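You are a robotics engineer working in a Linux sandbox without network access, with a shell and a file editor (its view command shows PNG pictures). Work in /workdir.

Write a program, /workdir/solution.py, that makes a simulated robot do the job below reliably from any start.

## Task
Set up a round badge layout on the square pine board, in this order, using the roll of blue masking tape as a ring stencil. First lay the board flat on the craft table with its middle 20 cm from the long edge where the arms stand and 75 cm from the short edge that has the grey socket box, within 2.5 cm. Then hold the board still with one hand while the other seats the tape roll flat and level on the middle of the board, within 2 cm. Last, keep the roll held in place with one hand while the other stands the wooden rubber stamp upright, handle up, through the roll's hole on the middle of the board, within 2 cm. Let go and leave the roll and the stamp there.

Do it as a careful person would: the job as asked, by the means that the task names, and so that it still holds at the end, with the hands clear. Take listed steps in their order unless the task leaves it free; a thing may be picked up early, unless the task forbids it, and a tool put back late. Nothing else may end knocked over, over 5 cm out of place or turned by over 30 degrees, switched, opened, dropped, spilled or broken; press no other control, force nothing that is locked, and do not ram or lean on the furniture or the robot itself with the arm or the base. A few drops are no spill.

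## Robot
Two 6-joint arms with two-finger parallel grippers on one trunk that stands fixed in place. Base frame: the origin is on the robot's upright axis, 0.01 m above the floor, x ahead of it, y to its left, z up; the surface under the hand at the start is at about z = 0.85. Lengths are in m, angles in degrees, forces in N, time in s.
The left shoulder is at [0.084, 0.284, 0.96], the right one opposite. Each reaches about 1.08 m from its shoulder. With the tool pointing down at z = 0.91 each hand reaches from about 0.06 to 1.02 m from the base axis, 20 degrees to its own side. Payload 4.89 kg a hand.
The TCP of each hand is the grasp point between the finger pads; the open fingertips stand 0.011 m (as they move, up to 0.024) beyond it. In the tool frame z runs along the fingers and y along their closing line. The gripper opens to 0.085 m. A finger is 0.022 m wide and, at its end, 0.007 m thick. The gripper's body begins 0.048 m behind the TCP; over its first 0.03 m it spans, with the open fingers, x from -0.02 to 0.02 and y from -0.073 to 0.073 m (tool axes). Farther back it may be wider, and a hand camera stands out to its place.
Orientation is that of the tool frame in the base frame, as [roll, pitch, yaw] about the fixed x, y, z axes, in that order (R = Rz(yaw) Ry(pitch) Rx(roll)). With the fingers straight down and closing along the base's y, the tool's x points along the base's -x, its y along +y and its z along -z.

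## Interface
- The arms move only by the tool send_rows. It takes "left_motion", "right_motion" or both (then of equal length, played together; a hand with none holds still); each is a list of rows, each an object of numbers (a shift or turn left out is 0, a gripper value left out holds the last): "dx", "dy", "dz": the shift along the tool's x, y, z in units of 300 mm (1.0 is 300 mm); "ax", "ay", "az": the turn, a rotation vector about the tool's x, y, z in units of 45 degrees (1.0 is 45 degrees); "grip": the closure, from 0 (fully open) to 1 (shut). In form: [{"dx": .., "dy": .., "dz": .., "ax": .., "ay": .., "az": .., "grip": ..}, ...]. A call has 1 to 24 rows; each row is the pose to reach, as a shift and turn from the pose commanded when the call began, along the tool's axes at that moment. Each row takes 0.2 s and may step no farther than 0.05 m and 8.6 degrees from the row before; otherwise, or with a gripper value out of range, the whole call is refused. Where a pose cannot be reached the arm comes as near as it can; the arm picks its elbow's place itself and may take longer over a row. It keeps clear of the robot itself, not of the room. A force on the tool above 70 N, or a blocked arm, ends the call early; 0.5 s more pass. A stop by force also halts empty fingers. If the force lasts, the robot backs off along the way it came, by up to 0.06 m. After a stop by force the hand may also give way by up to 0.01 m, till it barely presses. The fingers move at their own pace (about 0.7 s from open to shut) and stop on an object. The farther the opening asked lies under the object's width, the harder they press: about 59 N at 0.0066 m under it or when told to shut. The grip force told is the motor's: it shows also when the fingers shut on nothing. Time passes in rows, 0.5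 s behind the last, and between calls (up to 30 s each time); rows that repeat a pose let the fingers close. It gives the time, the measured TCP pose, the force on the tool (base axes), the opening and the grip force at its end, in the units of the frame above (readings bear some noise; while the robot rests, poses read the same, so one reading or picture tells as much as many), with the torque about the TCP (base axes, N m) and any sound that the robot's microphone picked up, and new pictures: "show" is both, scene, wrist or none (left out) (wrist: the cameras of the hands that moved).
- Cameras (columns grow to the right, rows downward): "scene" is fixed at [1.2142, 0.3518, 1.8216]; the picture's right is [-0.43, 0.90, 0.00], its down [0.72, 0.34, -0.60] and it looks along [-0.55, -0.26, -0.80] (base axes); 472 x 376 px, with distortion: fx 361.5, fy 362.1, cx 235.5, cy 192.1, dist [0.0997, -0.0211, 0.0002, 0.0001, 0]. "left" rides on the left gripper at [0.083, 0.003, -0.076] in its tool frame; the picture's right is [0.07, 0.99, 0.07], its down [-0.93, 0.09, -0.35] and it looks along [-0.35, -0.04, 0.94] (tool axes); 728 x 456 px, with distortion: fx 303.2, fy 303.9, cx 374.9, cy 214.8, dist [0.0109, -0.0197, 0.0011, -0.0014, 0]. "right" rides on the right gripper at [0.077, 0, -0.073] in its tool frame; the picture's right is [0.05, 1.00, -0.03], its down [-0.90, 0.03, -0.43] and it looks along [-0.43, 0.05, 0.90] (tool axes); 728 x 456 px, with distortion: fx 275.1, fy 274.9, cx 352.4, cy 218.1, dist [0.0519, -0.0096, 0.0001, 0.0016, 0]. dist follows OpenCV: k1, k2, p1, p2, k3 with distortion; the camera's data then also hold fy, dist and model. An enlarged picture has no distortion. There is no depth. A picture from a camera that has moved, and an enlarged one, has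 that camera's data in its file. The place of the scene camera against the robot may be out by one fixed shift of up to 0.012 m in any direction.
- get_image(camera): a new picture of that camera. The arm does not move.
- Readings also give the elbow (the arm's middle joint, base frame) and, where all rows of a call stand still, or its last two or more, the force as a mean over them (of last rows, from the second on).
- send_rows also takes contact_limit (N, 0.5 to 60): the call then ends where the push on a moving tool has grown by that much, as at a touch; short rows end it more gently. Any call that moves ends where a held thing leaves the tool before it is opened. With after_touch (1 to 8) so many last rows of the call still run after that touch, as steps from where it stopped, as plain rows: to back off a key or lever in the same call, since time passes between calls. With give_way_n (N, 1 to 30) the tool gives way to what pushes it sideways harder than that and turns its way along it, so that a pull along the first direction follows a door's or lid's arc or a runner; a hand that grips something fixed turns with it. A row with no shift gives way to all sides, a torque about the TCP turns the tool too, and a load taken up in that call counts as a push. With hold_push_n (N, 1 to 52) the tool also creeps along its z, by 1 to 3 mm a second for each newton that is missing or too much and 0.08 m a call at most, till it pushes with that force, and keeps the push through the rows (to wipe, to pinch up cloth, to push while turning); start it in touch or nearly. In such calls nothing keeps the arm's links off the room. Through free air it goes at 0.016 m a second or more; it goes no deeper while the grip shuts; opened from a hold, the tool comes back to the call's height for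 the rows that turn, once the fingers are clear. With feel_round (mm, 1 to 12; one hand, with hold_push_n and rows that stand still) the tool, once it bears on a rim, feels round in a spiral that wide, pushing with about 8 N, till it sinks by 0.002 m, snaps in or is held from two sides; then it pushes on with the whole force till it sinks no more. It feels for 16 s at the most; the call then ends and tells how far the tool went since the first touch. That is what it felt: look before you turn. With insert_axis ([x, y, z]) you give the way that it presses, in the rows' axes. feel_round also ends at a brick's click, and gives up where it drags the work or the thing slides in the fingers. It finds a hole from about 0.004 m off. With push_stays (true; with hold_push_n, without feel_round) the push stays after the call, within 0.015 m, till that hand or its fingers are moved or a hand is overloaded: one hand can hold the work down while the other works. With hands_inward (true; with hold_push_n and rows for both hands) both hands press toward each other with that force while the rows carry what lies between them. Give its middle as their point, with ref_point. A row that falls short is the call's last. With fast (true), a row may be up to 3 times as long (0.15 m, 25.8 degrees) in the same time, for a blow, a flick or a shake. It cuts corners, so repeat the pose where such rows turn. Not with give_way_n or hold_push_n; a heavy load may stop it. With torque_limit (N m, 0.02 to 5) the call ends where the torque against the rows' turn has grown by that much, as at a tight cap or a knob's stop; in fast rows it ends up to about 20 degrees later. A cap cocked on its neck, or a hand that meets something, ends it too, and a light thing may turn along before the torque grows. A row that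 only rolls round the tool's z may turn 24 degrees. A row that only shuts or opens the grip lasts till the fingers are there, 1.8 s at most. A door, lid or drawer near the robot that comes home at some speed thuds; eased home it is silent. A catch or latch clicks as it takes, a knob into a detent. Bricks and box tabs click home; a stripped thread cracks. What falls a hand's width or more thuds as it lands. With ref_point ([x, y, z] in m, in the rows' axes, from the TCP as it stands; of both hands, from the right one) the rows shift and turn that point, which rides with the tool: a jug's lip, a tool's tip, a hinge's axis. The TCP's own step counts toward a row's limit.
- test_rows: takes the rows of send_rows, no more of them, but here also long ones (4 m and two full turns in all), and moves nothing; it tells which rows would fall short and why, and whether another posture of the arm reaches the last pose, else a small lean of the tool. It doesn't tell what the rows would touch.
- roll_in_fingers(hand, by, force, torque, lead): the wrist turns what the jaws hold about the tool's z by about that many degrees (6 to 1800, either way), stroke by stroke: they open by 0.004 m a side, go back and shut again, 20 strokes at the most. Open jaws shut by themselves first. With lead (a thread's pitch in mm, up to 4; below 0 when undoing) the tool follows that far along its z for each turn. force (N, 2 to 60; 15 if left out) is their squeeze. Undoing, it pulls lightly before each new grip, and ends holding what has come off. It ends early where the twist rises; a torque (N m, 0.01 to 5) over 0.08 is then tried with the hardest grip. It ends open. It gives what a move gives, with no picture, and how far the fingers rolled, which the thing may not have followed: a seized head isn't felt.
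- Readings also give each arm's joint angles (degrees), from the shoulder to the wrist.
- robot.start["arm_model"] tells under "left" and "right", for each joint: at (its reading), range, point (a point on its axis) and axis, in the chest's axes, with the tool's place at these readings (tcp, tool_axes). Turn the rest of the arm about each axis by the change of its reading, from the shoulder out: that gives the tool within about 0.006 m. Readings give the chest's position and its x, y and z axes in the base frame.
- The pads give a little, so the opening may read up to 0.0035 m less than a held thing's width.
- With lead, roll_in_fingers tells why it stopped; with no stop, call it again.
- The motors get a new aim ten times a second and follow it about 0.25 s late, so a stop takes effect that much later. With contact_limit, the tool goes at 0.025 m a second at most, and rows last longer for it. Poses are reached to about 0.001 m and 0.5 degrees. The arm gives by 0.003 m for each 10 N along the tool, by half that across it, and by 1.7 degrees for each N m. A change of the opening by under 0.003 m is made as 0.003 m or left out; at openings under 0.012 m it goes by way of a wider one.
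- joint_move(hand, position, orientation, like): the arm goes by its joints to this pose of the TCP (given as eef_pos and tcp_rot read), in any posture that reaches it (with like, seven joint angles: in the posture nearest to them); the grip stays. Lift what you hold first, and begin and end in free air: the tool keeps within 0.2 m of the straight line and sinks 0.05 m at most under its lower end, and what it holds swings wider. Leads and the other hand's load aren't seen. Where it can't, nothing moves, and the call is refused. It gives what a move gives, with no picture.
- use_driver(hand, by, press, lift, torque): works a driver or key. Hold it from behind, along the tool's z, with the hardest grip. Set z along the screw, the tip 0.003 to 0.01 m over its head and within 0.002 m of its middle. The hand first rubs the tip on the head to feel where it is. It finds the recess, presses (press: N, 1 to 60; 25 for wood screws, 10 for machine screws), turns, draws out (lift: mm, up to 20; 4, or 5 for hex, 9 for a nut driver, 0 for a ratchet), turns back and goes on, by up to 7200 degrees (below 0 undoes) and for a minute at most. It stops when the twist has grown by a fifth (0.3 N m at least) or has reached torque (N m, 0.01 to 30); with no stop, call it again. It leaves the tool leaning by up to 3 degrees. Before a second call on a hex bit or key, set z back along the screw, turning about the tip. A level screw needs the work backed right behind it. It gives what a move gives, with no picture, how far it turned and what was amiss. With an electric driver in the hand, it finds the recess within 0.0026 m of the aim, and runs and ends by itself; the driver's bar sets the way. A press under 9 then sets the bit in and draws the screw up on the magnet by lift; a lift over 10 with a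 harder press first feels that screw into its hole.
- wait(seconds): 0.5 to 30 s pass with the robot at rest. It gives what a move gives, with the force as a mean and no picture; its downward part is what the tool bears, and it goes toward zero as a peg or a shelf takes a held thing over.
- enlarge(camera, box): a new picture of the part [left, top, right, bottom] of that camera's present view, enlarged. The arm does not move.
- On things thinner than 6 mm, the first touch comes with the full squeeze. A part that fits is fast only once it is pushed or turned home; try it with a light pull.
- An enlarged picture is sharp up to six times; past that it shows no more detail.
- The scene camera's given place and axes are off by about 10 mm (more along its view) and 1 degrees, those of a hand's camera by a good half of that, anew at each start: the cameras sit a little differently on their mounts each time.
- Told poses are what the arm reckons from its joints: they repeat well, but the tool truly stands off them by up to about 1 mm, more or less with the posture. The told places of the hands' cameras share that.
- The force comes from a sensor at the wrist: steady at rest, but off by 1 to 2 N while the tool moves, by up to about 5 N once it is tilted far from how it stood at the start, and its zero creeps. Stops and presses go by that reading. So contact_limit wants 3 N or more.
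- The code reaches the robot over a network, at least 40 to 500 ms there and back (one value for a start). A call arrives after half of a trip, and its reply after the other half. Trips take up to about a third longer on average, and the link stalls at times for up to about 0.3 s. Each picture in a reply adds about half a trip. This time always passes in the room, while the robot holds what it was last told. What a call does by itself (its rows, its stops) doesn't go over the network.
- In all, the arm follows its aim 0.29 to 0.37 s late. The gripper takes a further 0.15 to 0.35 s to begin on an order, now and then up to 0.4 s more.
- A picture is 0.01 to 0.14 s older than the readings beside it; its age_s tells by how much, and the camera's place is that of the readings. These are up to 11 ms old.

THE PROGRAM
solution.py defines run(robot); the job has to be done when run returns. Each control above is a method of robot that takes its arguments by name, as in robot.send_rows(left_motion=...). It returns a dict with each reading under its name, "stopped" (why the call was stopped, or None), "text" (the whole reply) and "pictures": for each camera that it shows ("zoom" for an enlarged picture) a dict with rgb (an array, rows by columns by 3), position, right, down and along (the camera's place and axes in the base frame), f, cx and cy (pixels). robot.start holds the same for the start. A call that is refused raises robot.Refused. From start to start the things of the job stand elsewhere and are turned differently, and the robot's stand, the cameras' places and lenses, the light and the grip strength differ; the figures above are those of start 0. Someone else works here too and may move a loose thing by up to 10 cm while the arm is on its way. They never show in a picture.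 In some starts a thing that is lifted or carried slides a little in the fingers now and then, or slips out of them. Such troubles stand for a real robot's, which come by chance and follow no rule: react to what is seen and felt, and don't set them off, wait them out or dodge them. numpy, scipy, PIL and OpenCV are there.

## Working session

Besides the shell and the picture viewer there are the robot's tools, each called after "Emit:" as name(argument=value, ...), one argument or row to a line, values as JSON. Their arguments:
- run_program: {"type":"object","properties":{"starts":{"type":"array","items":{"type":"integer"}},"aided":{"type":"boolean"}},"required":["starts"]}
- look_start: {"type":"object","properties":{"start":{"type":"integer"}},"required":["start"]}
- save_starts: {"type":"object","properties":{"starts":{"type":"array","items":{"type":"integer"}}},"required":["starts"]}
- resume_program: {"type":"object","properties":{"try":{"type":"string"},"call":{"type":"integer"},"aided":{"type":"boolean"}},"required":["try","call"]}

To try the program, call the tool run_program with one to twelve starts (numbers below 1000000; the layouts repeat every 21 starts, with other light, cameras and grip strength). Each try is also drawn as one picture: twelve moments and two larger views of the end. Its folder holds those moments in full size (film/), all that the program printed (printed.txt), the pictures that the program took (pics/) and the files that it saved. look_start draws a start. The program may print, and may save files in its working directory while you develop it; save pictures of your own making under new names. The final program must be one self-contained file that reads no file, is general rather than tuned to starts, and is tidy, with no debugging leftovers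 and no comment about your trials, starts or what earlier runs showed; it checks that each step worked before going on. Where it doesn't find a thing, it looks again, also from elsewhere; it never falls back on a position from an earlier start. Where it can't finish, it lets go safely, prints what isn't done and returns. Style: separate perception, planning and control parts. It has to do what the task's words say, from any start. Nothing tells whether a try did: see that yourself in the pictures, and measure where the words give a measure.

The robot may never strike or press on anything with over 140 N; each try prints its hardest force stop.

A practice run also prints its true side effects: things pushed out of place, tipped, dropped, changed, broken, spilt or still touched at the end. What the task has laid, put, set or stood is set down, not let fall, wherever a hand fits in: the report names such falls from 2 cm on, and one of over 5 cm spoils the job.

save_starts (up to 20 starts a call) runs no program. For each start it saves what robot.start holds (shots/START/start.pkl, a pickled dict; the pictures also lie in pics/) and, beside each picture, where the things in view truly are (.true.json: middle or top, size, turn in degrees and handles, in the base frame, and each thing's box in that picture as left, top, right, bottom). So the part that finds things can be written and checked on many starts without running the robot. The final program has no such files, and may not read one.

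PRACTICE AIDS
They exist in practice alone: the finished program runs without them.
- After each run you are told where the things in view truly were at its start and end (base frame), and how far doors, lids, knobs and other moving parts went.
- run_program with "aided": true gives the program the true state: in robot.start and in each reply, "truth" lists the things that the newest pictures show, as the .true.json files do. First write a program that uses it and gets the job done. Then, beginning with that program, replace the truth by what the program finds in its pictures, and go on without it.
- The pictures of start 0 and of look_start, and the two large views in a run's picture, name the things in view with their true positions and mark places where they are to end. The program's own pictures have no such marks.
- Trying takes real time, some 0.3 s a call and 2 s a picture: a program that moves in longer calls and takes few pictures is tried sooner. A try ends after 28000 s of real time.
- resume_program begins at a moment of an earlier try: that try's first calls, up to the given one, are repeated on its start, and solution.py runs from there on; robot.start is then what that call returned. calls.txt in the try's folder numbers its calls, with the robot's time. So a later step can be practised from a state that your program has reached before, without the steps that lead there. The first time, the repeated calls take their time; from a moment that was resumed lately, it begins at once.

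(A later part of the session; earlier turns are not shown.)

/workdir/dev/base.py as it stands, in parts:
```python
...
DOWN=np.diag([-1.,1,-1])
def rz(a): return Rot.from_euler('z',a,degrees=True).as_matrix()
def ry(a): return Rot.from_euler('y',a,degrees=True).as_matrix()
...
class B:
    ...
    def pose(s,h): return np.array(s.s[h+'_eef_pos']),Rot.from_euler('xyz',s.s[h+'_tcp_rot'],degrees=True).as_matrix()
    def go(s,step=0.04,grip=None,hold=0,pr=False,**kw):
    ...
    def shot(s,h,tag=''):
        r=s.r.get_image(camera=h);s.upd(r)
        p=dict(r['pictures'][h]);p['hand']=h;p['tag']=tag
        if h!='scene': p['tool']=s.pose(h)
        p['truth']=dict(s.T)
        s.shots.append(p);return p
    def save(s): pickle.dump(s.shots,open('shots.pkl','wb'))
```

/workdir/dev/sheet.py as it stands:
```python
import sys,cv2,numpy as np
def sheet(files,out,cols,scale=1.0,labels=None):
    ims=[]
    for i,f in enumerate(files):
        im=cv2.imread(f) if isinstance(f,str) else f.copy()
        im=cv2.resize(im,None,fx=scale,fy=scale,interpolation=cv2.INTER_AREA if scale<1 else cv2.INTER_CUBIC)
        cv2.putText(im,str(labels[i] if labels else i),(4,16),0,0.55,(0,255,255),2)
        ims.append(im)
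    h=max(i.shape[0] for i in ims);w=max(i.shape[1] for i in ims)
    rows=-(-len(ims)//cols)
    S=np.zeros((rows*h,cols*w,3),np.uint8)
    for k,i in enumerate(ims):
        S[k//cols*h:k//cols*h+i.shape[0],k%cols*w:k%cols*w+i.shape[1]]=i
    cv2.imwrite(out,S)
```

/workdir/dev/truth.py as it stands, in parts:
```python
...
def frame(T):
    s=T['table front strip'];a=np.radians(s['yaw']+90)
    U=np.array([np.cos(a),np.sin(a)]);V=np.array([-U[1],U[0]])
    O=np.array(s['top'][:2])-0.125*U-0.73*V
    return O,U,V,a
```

```bash
cd /workdir
cat dev/base.py > solution.py; cat >> solution.py <<'E'
def run(robot):
    b=B(robot);A=np.array
    T=b.T
    z=T['table front strip']['top'][2]
    def zoom(c,P,w):
        p=b.shot(c);d=P-p['position'];u=p['cx']+p['f']*(d@p['right'])/(d@p['along']);v=p['cy']+p['f']*(d@p['down'])/(d@p['along'])
        r=robot.enlarge(camera=c,box=[int(max(0,u-w)),int(max(0,v-w)),int(u+w),int(v+w)]);q=dict(r['pictures']['zoom']);q['tag']='zoom';q['truth']=dict(T);b.shots.append(q)
    s=A(T['rubber stamp']['centre'])
    b.go(right=(A([s[0],s[1],z+.2]),DOWN))
    b.go(right=(A([s[0]+.08,s[1],z+.13]),DOWN))
    zoom('right',s,70)
    b.go(right=(A([s[0]-.06,s[1],z+.13]),DOWN))
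    b.go(right=(A([s[0]-.08,s[1],z+.04]),ry(-40)@DOWN))
    zoom('right',s,100)
    b.go(right=(A([s[0]-.06,s[1],z+.15]),DOWN))
    b.go(right=(A([s[0],s[1]-.06,z+.15]),rz(90)@DOWN))
    b.go(right=(A([s[0],s[1]-.08,z+.05]),rz(90)@ry(-25)@DOWN))
    zoom('right',s,100)
    b.go(right=(A([s[0],s[1]-.06,z+.15]),rz(90)@DOWN))
    s=A(T['masking tape']['centre'])
    b.go(right=(A([s[0]+.03,s[1],z+.13]),DOWN),left=(A([.7,.25,z+.12]),rz(-30)@DOWN))
    zoom('right',s,110)
    zoom('scene',A([.7,.25,z+.22]),75)
    b.go(left=(A([.7,.25,z+.12]),rz(-120)@DOWN),grip=1,hold=3)
    zoom('scene',A([.7,.25,z+.22]),75)
    b.go(left=(A([.7,.15,z+.04]),DOWN))
    b.go(left=(A([.7,.15,z]),DOWN),step=.002,contact_limit=4,pr=True)
    b.go(left=(A([.7,.15,z+.1]),DOWN))
    b.save()
E
```

```text
(no output)
```

Emit:
run_program(
  starts=[1],
  aided=true,
)

```text
start 1: the program crashed; ended at 14 s after 13 calls; force stops 0; side effects: none; picture: runs/006_start1/film.png
truly, at the start (base frame, m): square pine plaque middle [0.738, 0.362, 0.858], turned 164.0 degrees; table front strip top [0.747, 0.007, 0.852], turned -92.0 degrees; masking tape middle [0.751, -0.222, 0.865], turned 112.0 degrees; rubber stamp middle [0.755, -0.399, 0.891], turned -93.0 degrees
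truly, at the end (base frame, m): 
Traceback (most recent call last):
  File "solution.py", line 72, in run
    zoom('right',s,100)
    ~~~~^^^^^^^^^^^^^^^
  File "solution.py", line 61, in zoom
    r=robot.enlarge(camera=c,box=[int(max(0,u-w)),int(max(0,v-w)),int(u+w),int(v+w)]);q=dict(r['pictures']['zoom']);q['tag']='zoom';q['truth']=dict(T);b.shots.append(q)
Refused: 462 is not a number from 0 to 456
```

```bash
cd /workdir/dev; python3 -c "
from sheet import *
import glob
f=sorted(glob.glob('../runs/006_start1/pics/*zoom.png'))
print([cv2.imread(x).shape for x in f])
sheet(f,'../view/a.png',3,0.8,[x.split('/')[-1] for x in f])"
```

```text
[(453, 728, 3), (453, 728, 3)]
```

View /workdir/view/a.png

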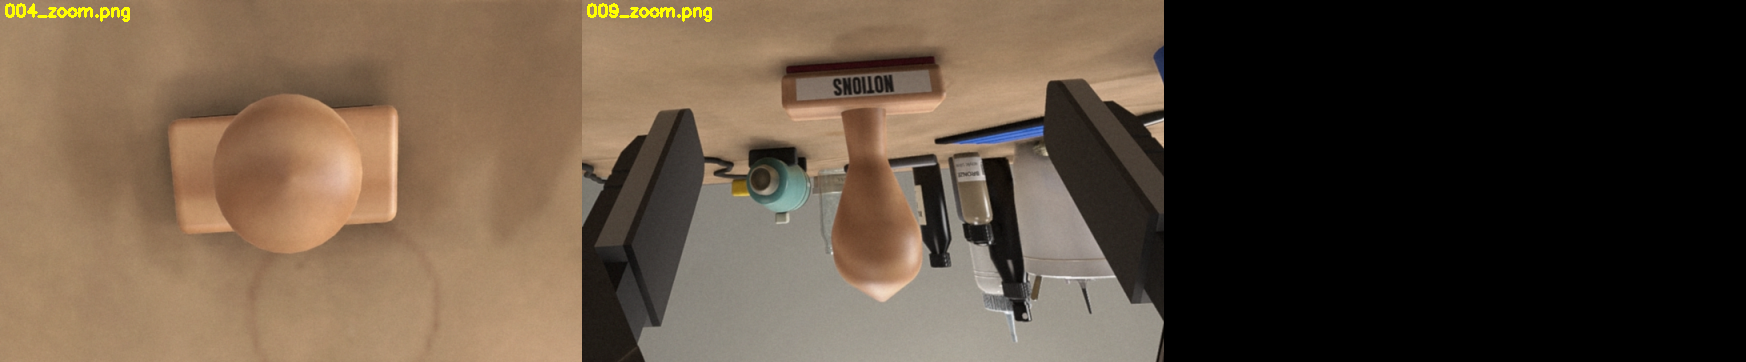

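```bash
cd /workdir; sed -i 's/int(u+w),int(v+w)\]/int(min(728,u+w)),int(min(456,v+w))]/; s/zoom(.scene.,A(\[.7,.25,z+.22\]),75)/zoom("scene",A([.7,.25,z+.24]),70)/' solution.py
```

```text
(no output)
```

Emit:
run_program(
  starts=[22],
  aided=true,
)

```text
start 22: the program ran to its end; ended at 45 s after 25 calls; force stops 0; side effects: none; picture: runs/007_start22/film.png
truly, at the start (base frame, m): square pine plaque middle [0.738, 0.362, 0.858], turned 164.0 degrees; table front strip top [0.747, 0.007, 0.852], turned -92.0 degrees; masking tape middle [0.751, -0.222, 0.865], turned 112.0 degrees; rubber stamp middle [0.755, -0.399, 0.891], turned -93.0 degrees; wide flat glue brush middle [0.923, 0.121, 0.859], turned 17.0 degrees
truly, at the end (base frame, m): 
43.6 left [0.7002 0.15   0.8758] err [ 0.2  0.  23.8] [ 0.   0.1 -0.2] F [-0.2, 0.1, 1.7] w 0.0 T [-0.01, 0.0, -0.01] stopped in row 11 (left hand): the force on the tool changed by as much as was asked; the commanded pose now lies on the row's line, as far along as the tool got
```

```bash
cd /workdir/dev; python3 -c "
from sheet import *
import glob
f=sorted(glob.glob('../runs/007_start22/pics/*zoom.png'))
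print([cv2.imread(x).shape for x in f])
sheet(f,'../view/a.png',3,0.9,[x.split('/')[-1] for x in f])"
```

```text
[(453, 728, 3), (453, 728, 3), (453, 728, 3), (453, 728, 3), (376, 472, 3), (376, 472, 3)]
```

View /workdir/view/a.png

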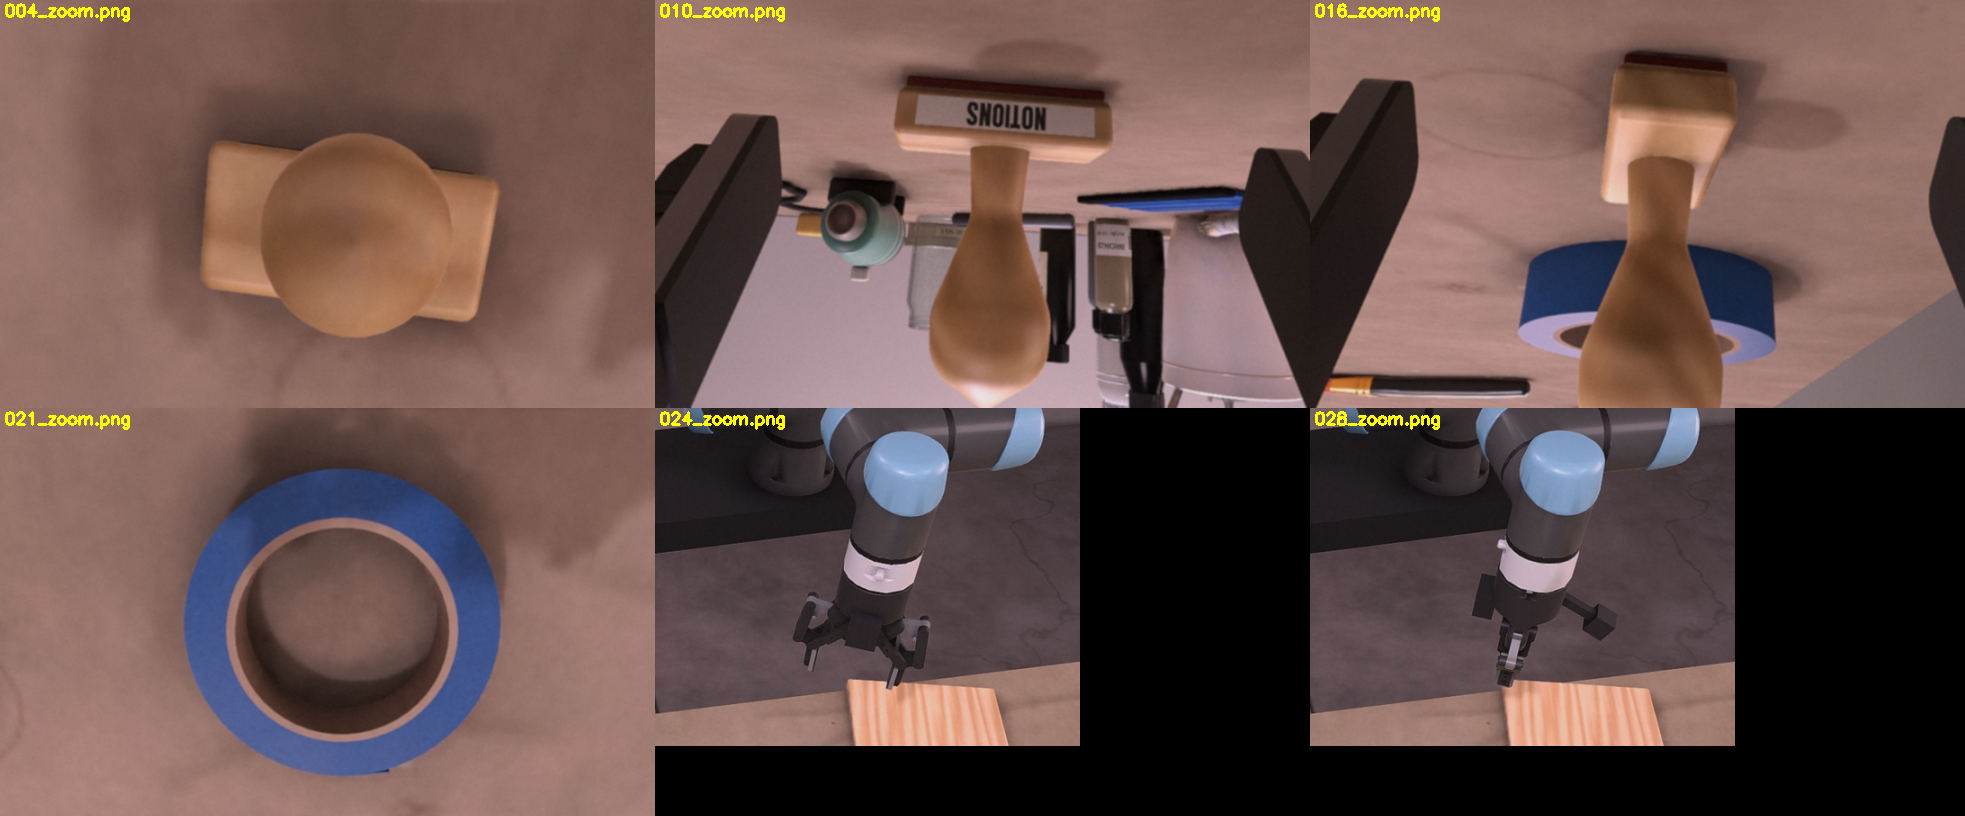

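```bash
cd /workdir/dev; python3 - <<'E'
import pickle,numpy as np,cv2
from sheet import *
from base import *
S=[s for s in pickle.load(open('../runs/007_start22/shots.pkl','rb')) if s['tag']=='zoom']
def ray(p,u,v): return p['along']+p['right']*(u-p['cx'])/p['f']+p['down']*(v-p['cy'])/p['f']
def onz(p,u,v,z): r=ray(p,u,v);return p['position']+r*(z-p['position'][2])/r[2]
print({k:v for k,v in S[0].items() if k not in('rgb','truth')})
p=S[3]
for u0,u1 in((184,500),(227,458),(236,449)): print(np.linalg.norm(onz(p,u0/.9,220/.9,.877)-onz(p,u1/.9,220/.9,.877)))
def plane(p,o,a,b,n,res,m):
    i,j=np.meshgrid(np.arange(n)-n/2,np.arange(m))
    P=o+i[...,None]*res*a+(m-j)[...,None]*res*b-p['position']
    u=p['cx']+p['f']*(P@p['right'])/(P@p['along']);v=p['cy']+p['f']*(P@p['down'])/(P@p['along'])
    return cv2.remap(np.ascontiguousarray(p['rgb'][...,::-1]),u.astype('f4'),v.astype('f4'),1)
A=np.array
ims=[plane(S[1],A([.755,-.399,.842]),A([0,1,0]),A([0,0,1]),500,.0002,500)]
R=rz(-30)@DOWN
ims.append(plane(S[4],A([.7,.25,.852+.12-.05]),R[:,1],A([0,0,1]),500,.0005,600))
R=rz(-120)@DOWN
ims.append(plane(S[5],A([.7,.25,.852+.12-.05]),R[:,0],A([0,0,1]),500,.0005,600))
ims=[(255*(i/255)**.6).astype('u1') for i in ims]
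for im in ims:
    im[::50]=(im[::50]*.6+A([0,100,0]));im[:,::50]=(im[:,::50]*.6+A([0,100,0]))
sheet(ims,'../view/a.png',3)
for i in range(0,40):
    d=pickle.load(open(f'../shots/{i}/start.pkl','rb'))
    for h in('left','right'):
        p=d['pictures'][h];R=Rot.from_euler('xyz',d[h+'_tcp_rot'],degrees=True).as_matrix()
        row=[*(R.T@(p['position']-d[h+'_eef_pos'])),*(R.T@p['along']),p['f'],*p['dist'][:2],*p['rgb'].shape[:2],*d[h+'_eef_pos'],p['model']=='radial']
        M=row if i==0 and h=='left' else np.vstack([M,row])
np.set_printoptions(suppress=True,precision=3,linewidth=200)
print(M.min(0),M.max(0),sep='\n')
E
```

```text
{'position': array([ 0.7576, -0.4007,  1.0607]), 'right': array([-0.067 ,  0.9977, -0.004 ]), 'down': array([0.9317, 0.064 , 0.3577]), 'along': array([ 0.3571,  0.0202, -0.9339]), 'f': 937.1, 'cx': 350.5, 'cy': 601.2, 'age_s': 0.041, 'tag': 'zoom'}
0.11159857134080427
0.0815790750076685
0.07522224945352192
[  0.074  -0.007  -0.081  -0.507  -0.071   0.862 218.4    -0.006  -0.031 456.    728.      0.375  -0.413   1.054   1.   ]
[  0.087   0.007  -0.073  -0.348   0.07    0.936 323.6     0.072   0.026 456.    728.      0.677   0.644   1.173   1.   ]
```

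View /workdir/view/a.png

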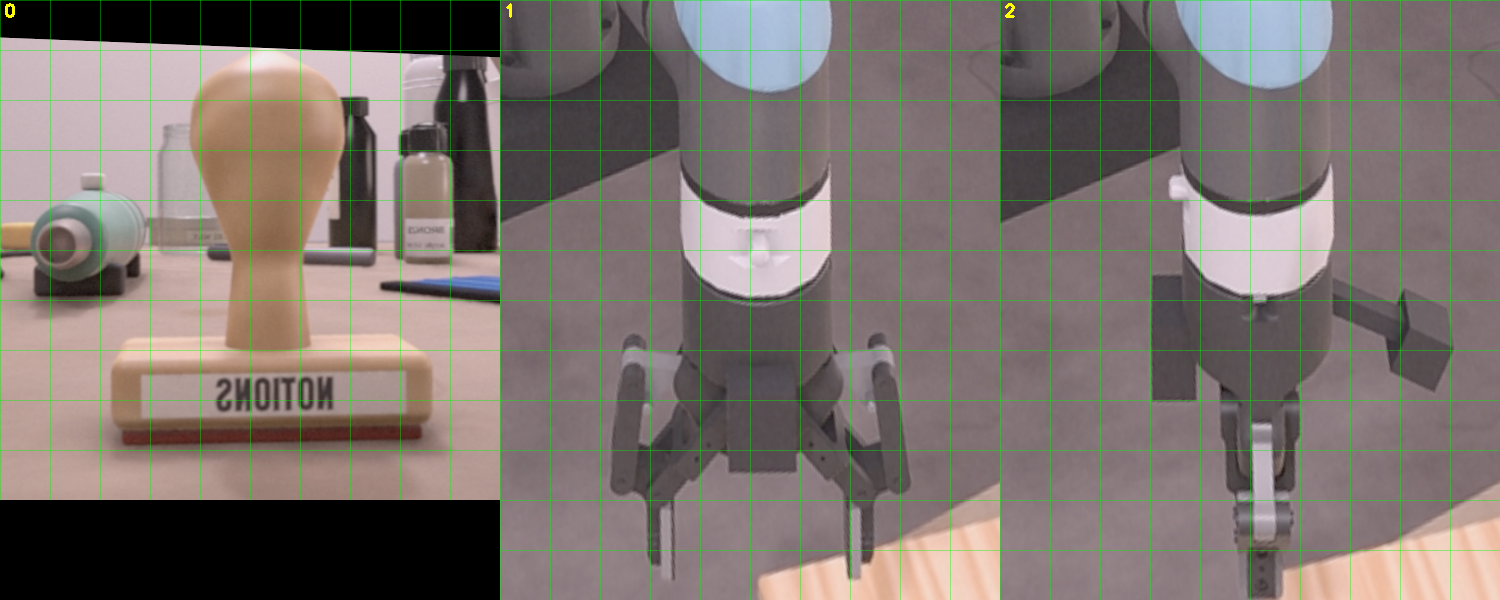

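```bash
cd /workdir
mkdir -p src; cat > src/a_head.py <<'E'
"""Round badge layout: board on its mark, tape roll on the board, stamp in the roll.

The file has four parts: geometry, perception, planning and control.
Lengths are in m and angles in degrees. A hand's pose is [x, y, z, yaw, pitch, roll]
in the base frame. With all three angles zero the fingers point down and the camera is on
the robot's side; a positive pitch leans the hand so that the camera comes on top.
"""
from dataclasses import dataclass, replace
from itertools import combinations, product

import cv2
import numpy as np
from scipy import ndimage
from scipy.optimize import least_squares
from scipy.sparse import csr_matrix
from scipy.sparse.csgraph import dijkstra
from scipy.spatial.transform import Rotation

HANDS = ("left", "right")
OTHER = {"left": "right", "right": "left"}

# The task's measures.
FROM_LONG_EDGE, FROM_SHORT_EDGE = 0.20, 0.75
BOARD_TOLERANCE, CENTRE_TOLERANCE = 0.025, 0.02

# Nominal sizes of the things; their scale is measured in the pictures.
BOARD_HALF, BOARD_HEIGHT = 0.095, 0.012
ROLL_OUTER, ROLL_CORE, ROLL_HOLE, ROLL_HEIGHT = 0.056, 0.041, 0.038, 0.025
BLOCK_HALF, BLOCK_HEIGHT = (0.031, 0.016), 0.020
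KNOB_RADIUS, KNOB_HEIGHT = 0.015, 0.063

FULL_OPENING = 0.085


class Trouble(Exception):
    """A step cannot go on as planned."""


# ======================================================================================
# Geometry
# ======================================================================================

def heading(angle):
    """Unit vectors in the plane."""
    angle = np.radians(angle)
    return np.stack([np.cos(angle), np.sin(angle)], -1)


def bearing(vector):
    vector = np.asarray(vector)
    return np.degrees(np.arctan2(vector[..., 1], vector[..., 0]))


def turned(vector, angle):
    """Plane vectors turned about the upright axis."""
    vector = np.asarray(vector, float)
    return vector[..., :1] * heading(angle) + vector[..., 1:] * heading(np.add(angle, 90))


def wrapped(angle, period=360):
    return (angle + period / 2) % period - period / 2


def length(vector):
    return np.linalg.norm(vector, axis=-1)


def unit(vector):
    return vector / np.maximum(length(vector), 1e-12)[..., None]


def at_height(xy, z):
    xy = np.asarray(xy, float)
    return np.concatenate([xy, np.broadcast_to(z, xy.shape[:-1])[..., None]], -1)


def make_pose(xy, z, yaw=0.0, pitch=0.0, roll=0.0):
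    return np.array([xy[0], xy[1], z, yaw, pitch, roll], float)


def raised(pose, by):
    return pose + [0, 0, by, 0, 0, 0]


FINGERS_DOWN = np.diag([-1.0, 1.0, -1.0])


def tool_axes(pose):
    """The tool's axes, as columns, for one pose or a list of poses."""
    angles = np.asarray(pose)[..., 3:]
    return Rotation.from_euler("ZYX", angles, degrees=True).as_matrix() @ FINGERS_DOWN


def pose_from_reading(reading, hand):
    axes = Rotation.from_euler("xyz", reading[f"{hand}_tcp_rot"], degrees=True).as_matrix()
    angles = Rotation.from_matrix(axes @ FINGERS_DOWN).as_euler("ZYX", degrees=True)
    return np.r_[reading[f"{hand}_eef_pos"], angles]


def fingertip_reach(opening):
    """How far the fingertips stand beyond the TCP; they swing on an arc as they close."""
    return np.sqrt(0.057 ** 2 - (opening / 2 - 0.006) ** 2) - 0.0329


def finger_balls(opening):
    """Balls [x, y, z, radius] in the tool frame that cover the fingers and the palm."""
    tip, y = fingertip_reach(opening), opening / 2
    one = [[x, y + 0.005, tip - back, 0.0075]
           for x in (-0.005, 0.005) for back in (0.007, 0.018, 0.03)]
    one += [[0, y + 0.016, tip - 0.048, 0.018], [0, y / 2 + 0.032, -0.06, 0.02],
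            [0, y / 2 + 0.008, -0.055, 0.02], [0, 0.05, -0.088, 0.02]]
    return np.vstack([one, np.multiply(one, [1, -1, 1, 1]), [0, 0, -0.07, 0.024]])


def between(poses, step, turn=7.0):
    """Poses along straight lines through the given ones, without the first."""
    path = []
    for start, end in zip(poses[:-1], poses[1:]):
        change = end - start
        count = int(np.ceil(max(length(change[:3]) / step, np.abs(change[3:]).sum() / turn, 1)))
        path.append(start + np.arange(1, count + 1)[:, None] / count * change)
    return np.vstack(path)


E
cat > src/p1_arm.py <<'E'
# ======================================================================================
# Planning
# ======================================================================================

# Balls in the tool frame round the gripper's barrel, its cable box and the camera.
BARREL_BALLS = np.array(
    [[0, 0, -z, 0.043] for z in (0.115, 0.15, 0.185, 0.22, 0.26)]
    + [[-0.04, 0, -0.095, 0.025], [-0.04, 0, -0.12, 0.025],
       [0.085, 0, -0.088, 0.029], [0.055, 0, -0.11, 0.016]])


class ArmModel:
    """Reach and shape of one arm, in the elbow-up posture in which it works."""

    def __init__(self, start, hand):
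        model = start["arm_model"][hand]
        point, axis = np.array(model["point"]), np.array(model["axis"])
        self.base = point[0] + start["chest position"]
        self.upper = length(np.cross(point[3] - point[1], axis[1]))
        self.fore = length(np.cross(point[4] - point[3], axis[1]))
        self.aside = (point[5] - point[0]) @ axis[1]
        self.wrist = abs((point[6] - point[5]) @ axis[5])
        self.tool = abs((model["tcp"] - point[5]) @ axis[6])

    def _chain(self, poses):
        axes = tool_axes(poses)
        top = poses[:, :3] - self.tool * axes[:, :, 2]
        out = top[:, :2] - self.base[:2]
        swing = bearing(out) - np.degrees(np.arcsin(np.clip(self.aside / length(out), -1, 1)))
        across = at_height(heading(swing + 90), 0)
        link = unit(np.cross(axes[:, :, 2], across))
        wrist = top - self.wrist * link - self.aside * across
        return axes, top, swing, across, link, wrist

    def slack(self, poses):
        """How far each pose lies inside the arm's reach; 10 degrees of roll count as 1 cm."""
        poses = np.atleast_2d(poses)
        axes, _, swing, _, link, wrist = self._chain(poses)
        roll = np.degrees(np.arctan2((link * axes[:, :, 1]).sum(1), -(link * axes[:, :, 0]).sum(1)))
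        roll = swing - poses[:, 3] + wrapped(roll - swing + poses[:, 3])
        stretch = length(wrist - self.base)
        return np.minimum.reduce([self.upper + self.fore - 0.006 - stretch, stretch - 0.25,
                                  (170 - np.abs(roll)) / 1000])

    def balls(self, poses, opening):
        """Centres (pose, ball, 3) and radii of balls round the hand, wrist and forearm."""
        poses = np.atleast_2d(poses)
        axes, top, _, across, link, wrist = self._chain(poses)
        hand = np.vstack([finger_balls(opening), BARREL_BALLS])
        centres = poses[:, None, :3] + hand[:, :3] @ axes.transpose(0, 2, 1)
        stretch = np.minimum(length(wrist - self.base), self.upper + self.fore)[:, None]
        outward = unit(wrist - self.base)
        along = (stretch ** 2 + self.upper ** 2 - self.fore ** 2) / (2 * stretch)
        rise = np.sqrt(np.maximum(self.upper ** 2 - along ** 2, 0))
        elbow = self.base + along * outward + rise * np.cross(outward, across)
        arm = [top - part * self.wrist * link for part in (0.4, 0.8, 1.2)]
        arm += [wrist + part * self.aside * across for part in (0.7, 0.4, 0.1, -0.15)]
        arm += [wrist + part * (elbow - wrist) for part in (0.12, 0.24, 0.36, 0.5)]
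        return (np.concatenate([centres, np.stack(arm, 1)], 1),
                np.r_[hand[:, 3], np.full(len(arm), 0.046)])


E
cat > dev/surveyposes.py <<'E'
SURVEY = np.array([
    # left hand                          right hand
    [[0.62, 0.55, 1.20, 0, 0, 0], [0.62, -0.10, 1.20, 0, 0, 0]],
    [[0.64, 0.33, 1.20, 0, 10, 0], [0.64, -0.33, 1.20, 0, 10, 0]],
    [[0.62, 0.10, 1.20, 10, -8, 0], [0.62, -0.58, 1.20, 10, -8, 0]],
    [[0.75, 0.05, 1.19, 70, 15, -10], [0.75, -0.65, 1.19, 60, 10, -10]],
    [[0.88, 0.10, 1.19, 125, 30, -10], [0.90, -0.60, 1.19, 120, 25, -10]],
    [[0.93, 0.33, 1.19, 135, 30, -10], [0.93, -0.35, 1.19, 140, 30, -10]],
    [[0.85, 0.58, 1.19, 90, 10, -18], [0.86, -0.15, 1.19, 110, 15, -22]],
    [[0.76, 0.45, 1.19, 20, 0, 0], [0.76, -0.30, 1.19, 20, 0, 0]],
])
E
cd dev; cat ../src/a_head.py ../src/p1_arm.py surveyposes.py > t.py; cat >> t.py <<'E'
import pickle
np.set_printoptions(suppress=True,precision=3,linewidth=200)
d=pickle.load(open('../shots/0/start.pkl','rb'))
for k,h in enumerate(HANDS):
    m=ArmModel(d,h);print(vars(m));p=pose_from_reading(d,h)
    print(m._chain(p[None])[1:], m.slack(SURVEY[:,k]),m.slack(between(SURVEY[:,k],.03)).min())
    print(tool_axes(SURVEY[:,k])[:,:,2])
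m=ArmModel(d,'left');print(m.slack(np.array([[.7795,.6617,1.219,44.8,0,0],[.6,.2,1.,140,0,0],[.6,.2,1.,-185,0,0]])))
E
python3 t.py
```

```text
{'base': array([0.06, 0.42, 0.96]), 'upper': np.float64(0.42502154305828943), 'fore': np.float64(0.39200721434165986), 'aside': np.float64(-0.13401765000000002), 'wrist': np.float64(0.10007482999999998), 'tool': np.float64(0.24199004000000002)}
(array([[0.594, 0.38 , 1.298]]), array([10.238]), array([[-0.178,  0.984,  0.   ]]), array([[ 0.984,  0.178, -0.   ]]), array([[0.471, 0.494, 1.298]])) [0.143 0.096 0.122 0.045 0.03  0.036 0.043 0.057] 0.03003526306822829
[[ 0.     0.    -1.   ]
 [-0.174  0.    -0.985]
 [ 0.137  0.024 -0.99 ]
 [ 0.076 -0.299 -0.951]
 [ 0.425 -0.304 -0.853]
 [ 0.471 -0.225 -0.853]
 [ 0.309 -0.165 -0.937]
 [ 0.     0.    -1.   ]]
{'base': array([ 0.06, -0.42,  0.96]), 'upper': np.float64(0.42497171746344764), 'fore': np.float64(0.3920060097593717), 'aside': np.float64(0.13402261999999995), 'wrist': np.float64(0.09996758999999995), 'tool': np.float64(0.24207799000000002)}
(array([[ 0.543, -0.136,  1.383]]), array([16.608]), array([[-0.286,  0.958,  0.   ]]), array([[0.958, 0.286, 0.   ]]), array([[ 0.486, -0.293,  1.383]])) [0.094 0.096 0.129 0.074 0.027 0.023 0.044 0.049] 0.016777323084532947
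[[ 0.     0.    -1.   ]
 [-0.174  0.    -0.985]
 [ 0.137  0.024 -0.99 ]
 [ 0.065 -0.235 -0.97 ]
 [ 0.358 -0.274 -0.893]
 [ 0.489 -0.183 -0.853]
 [ 0.434 -0.097 -0.896]
 [ 0.     0.    -1.   ]]
[-0.007  0.021 -0.006]
```

```bash
cd /workdir; cat src/a_head.py src/p1_arm.py dev/surveyposes.py > solution.py; cat >> solution.py <<'E'
def run(robot):
    import pickle
    r=robot.start
    cmd={h:pose_from_reading(r,h) for h in HANDS}
    out=[r]
    def go(tg,show):
        n=max(len(between(np.array([cmd[h],tg[k]]),.04)) for k,h in enumerate(HANDS))
        a={}
        for k,h in enumerate(HANDS):
            P=cmd[h]+np.r_[np.arange(1,n+1)/n,1][:,None]*(tg[k]-cmd[h]);R0=tool_axes(cmd[h])
            D=np.c_[(P[:,:3]-cmd[h][:3])@R0/.3,Rotation.from_matrix(R0.T@tool_axes(P)).as_rotvec(degrees=True)/45]
            a[h+'_motion']=[dict(zip(('dx','dy','dz','ax','ay','az'),map(float,d))) for d in D];cmd[h]=tg[k]
        r=robot.send_rows(**a,show=show)
        for h in HANDS:
            e=pose_from_reading(r,h)-cmd[h]
            if length(e[:3])>.001 or length(e[3:])>.3: print(h,e.round(4),r['stopped']);cmd[h]=pose_from_reading(r,h)
        return r
    go([make_pose(cmd[h],1.2) for h in HANDS],'none')
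    for tg in SURVEY: out.append(go(tg,'wrist'))
    pickle.dump(out,open('survey.pkl','wb'))
E
```

```text
(no output)
```

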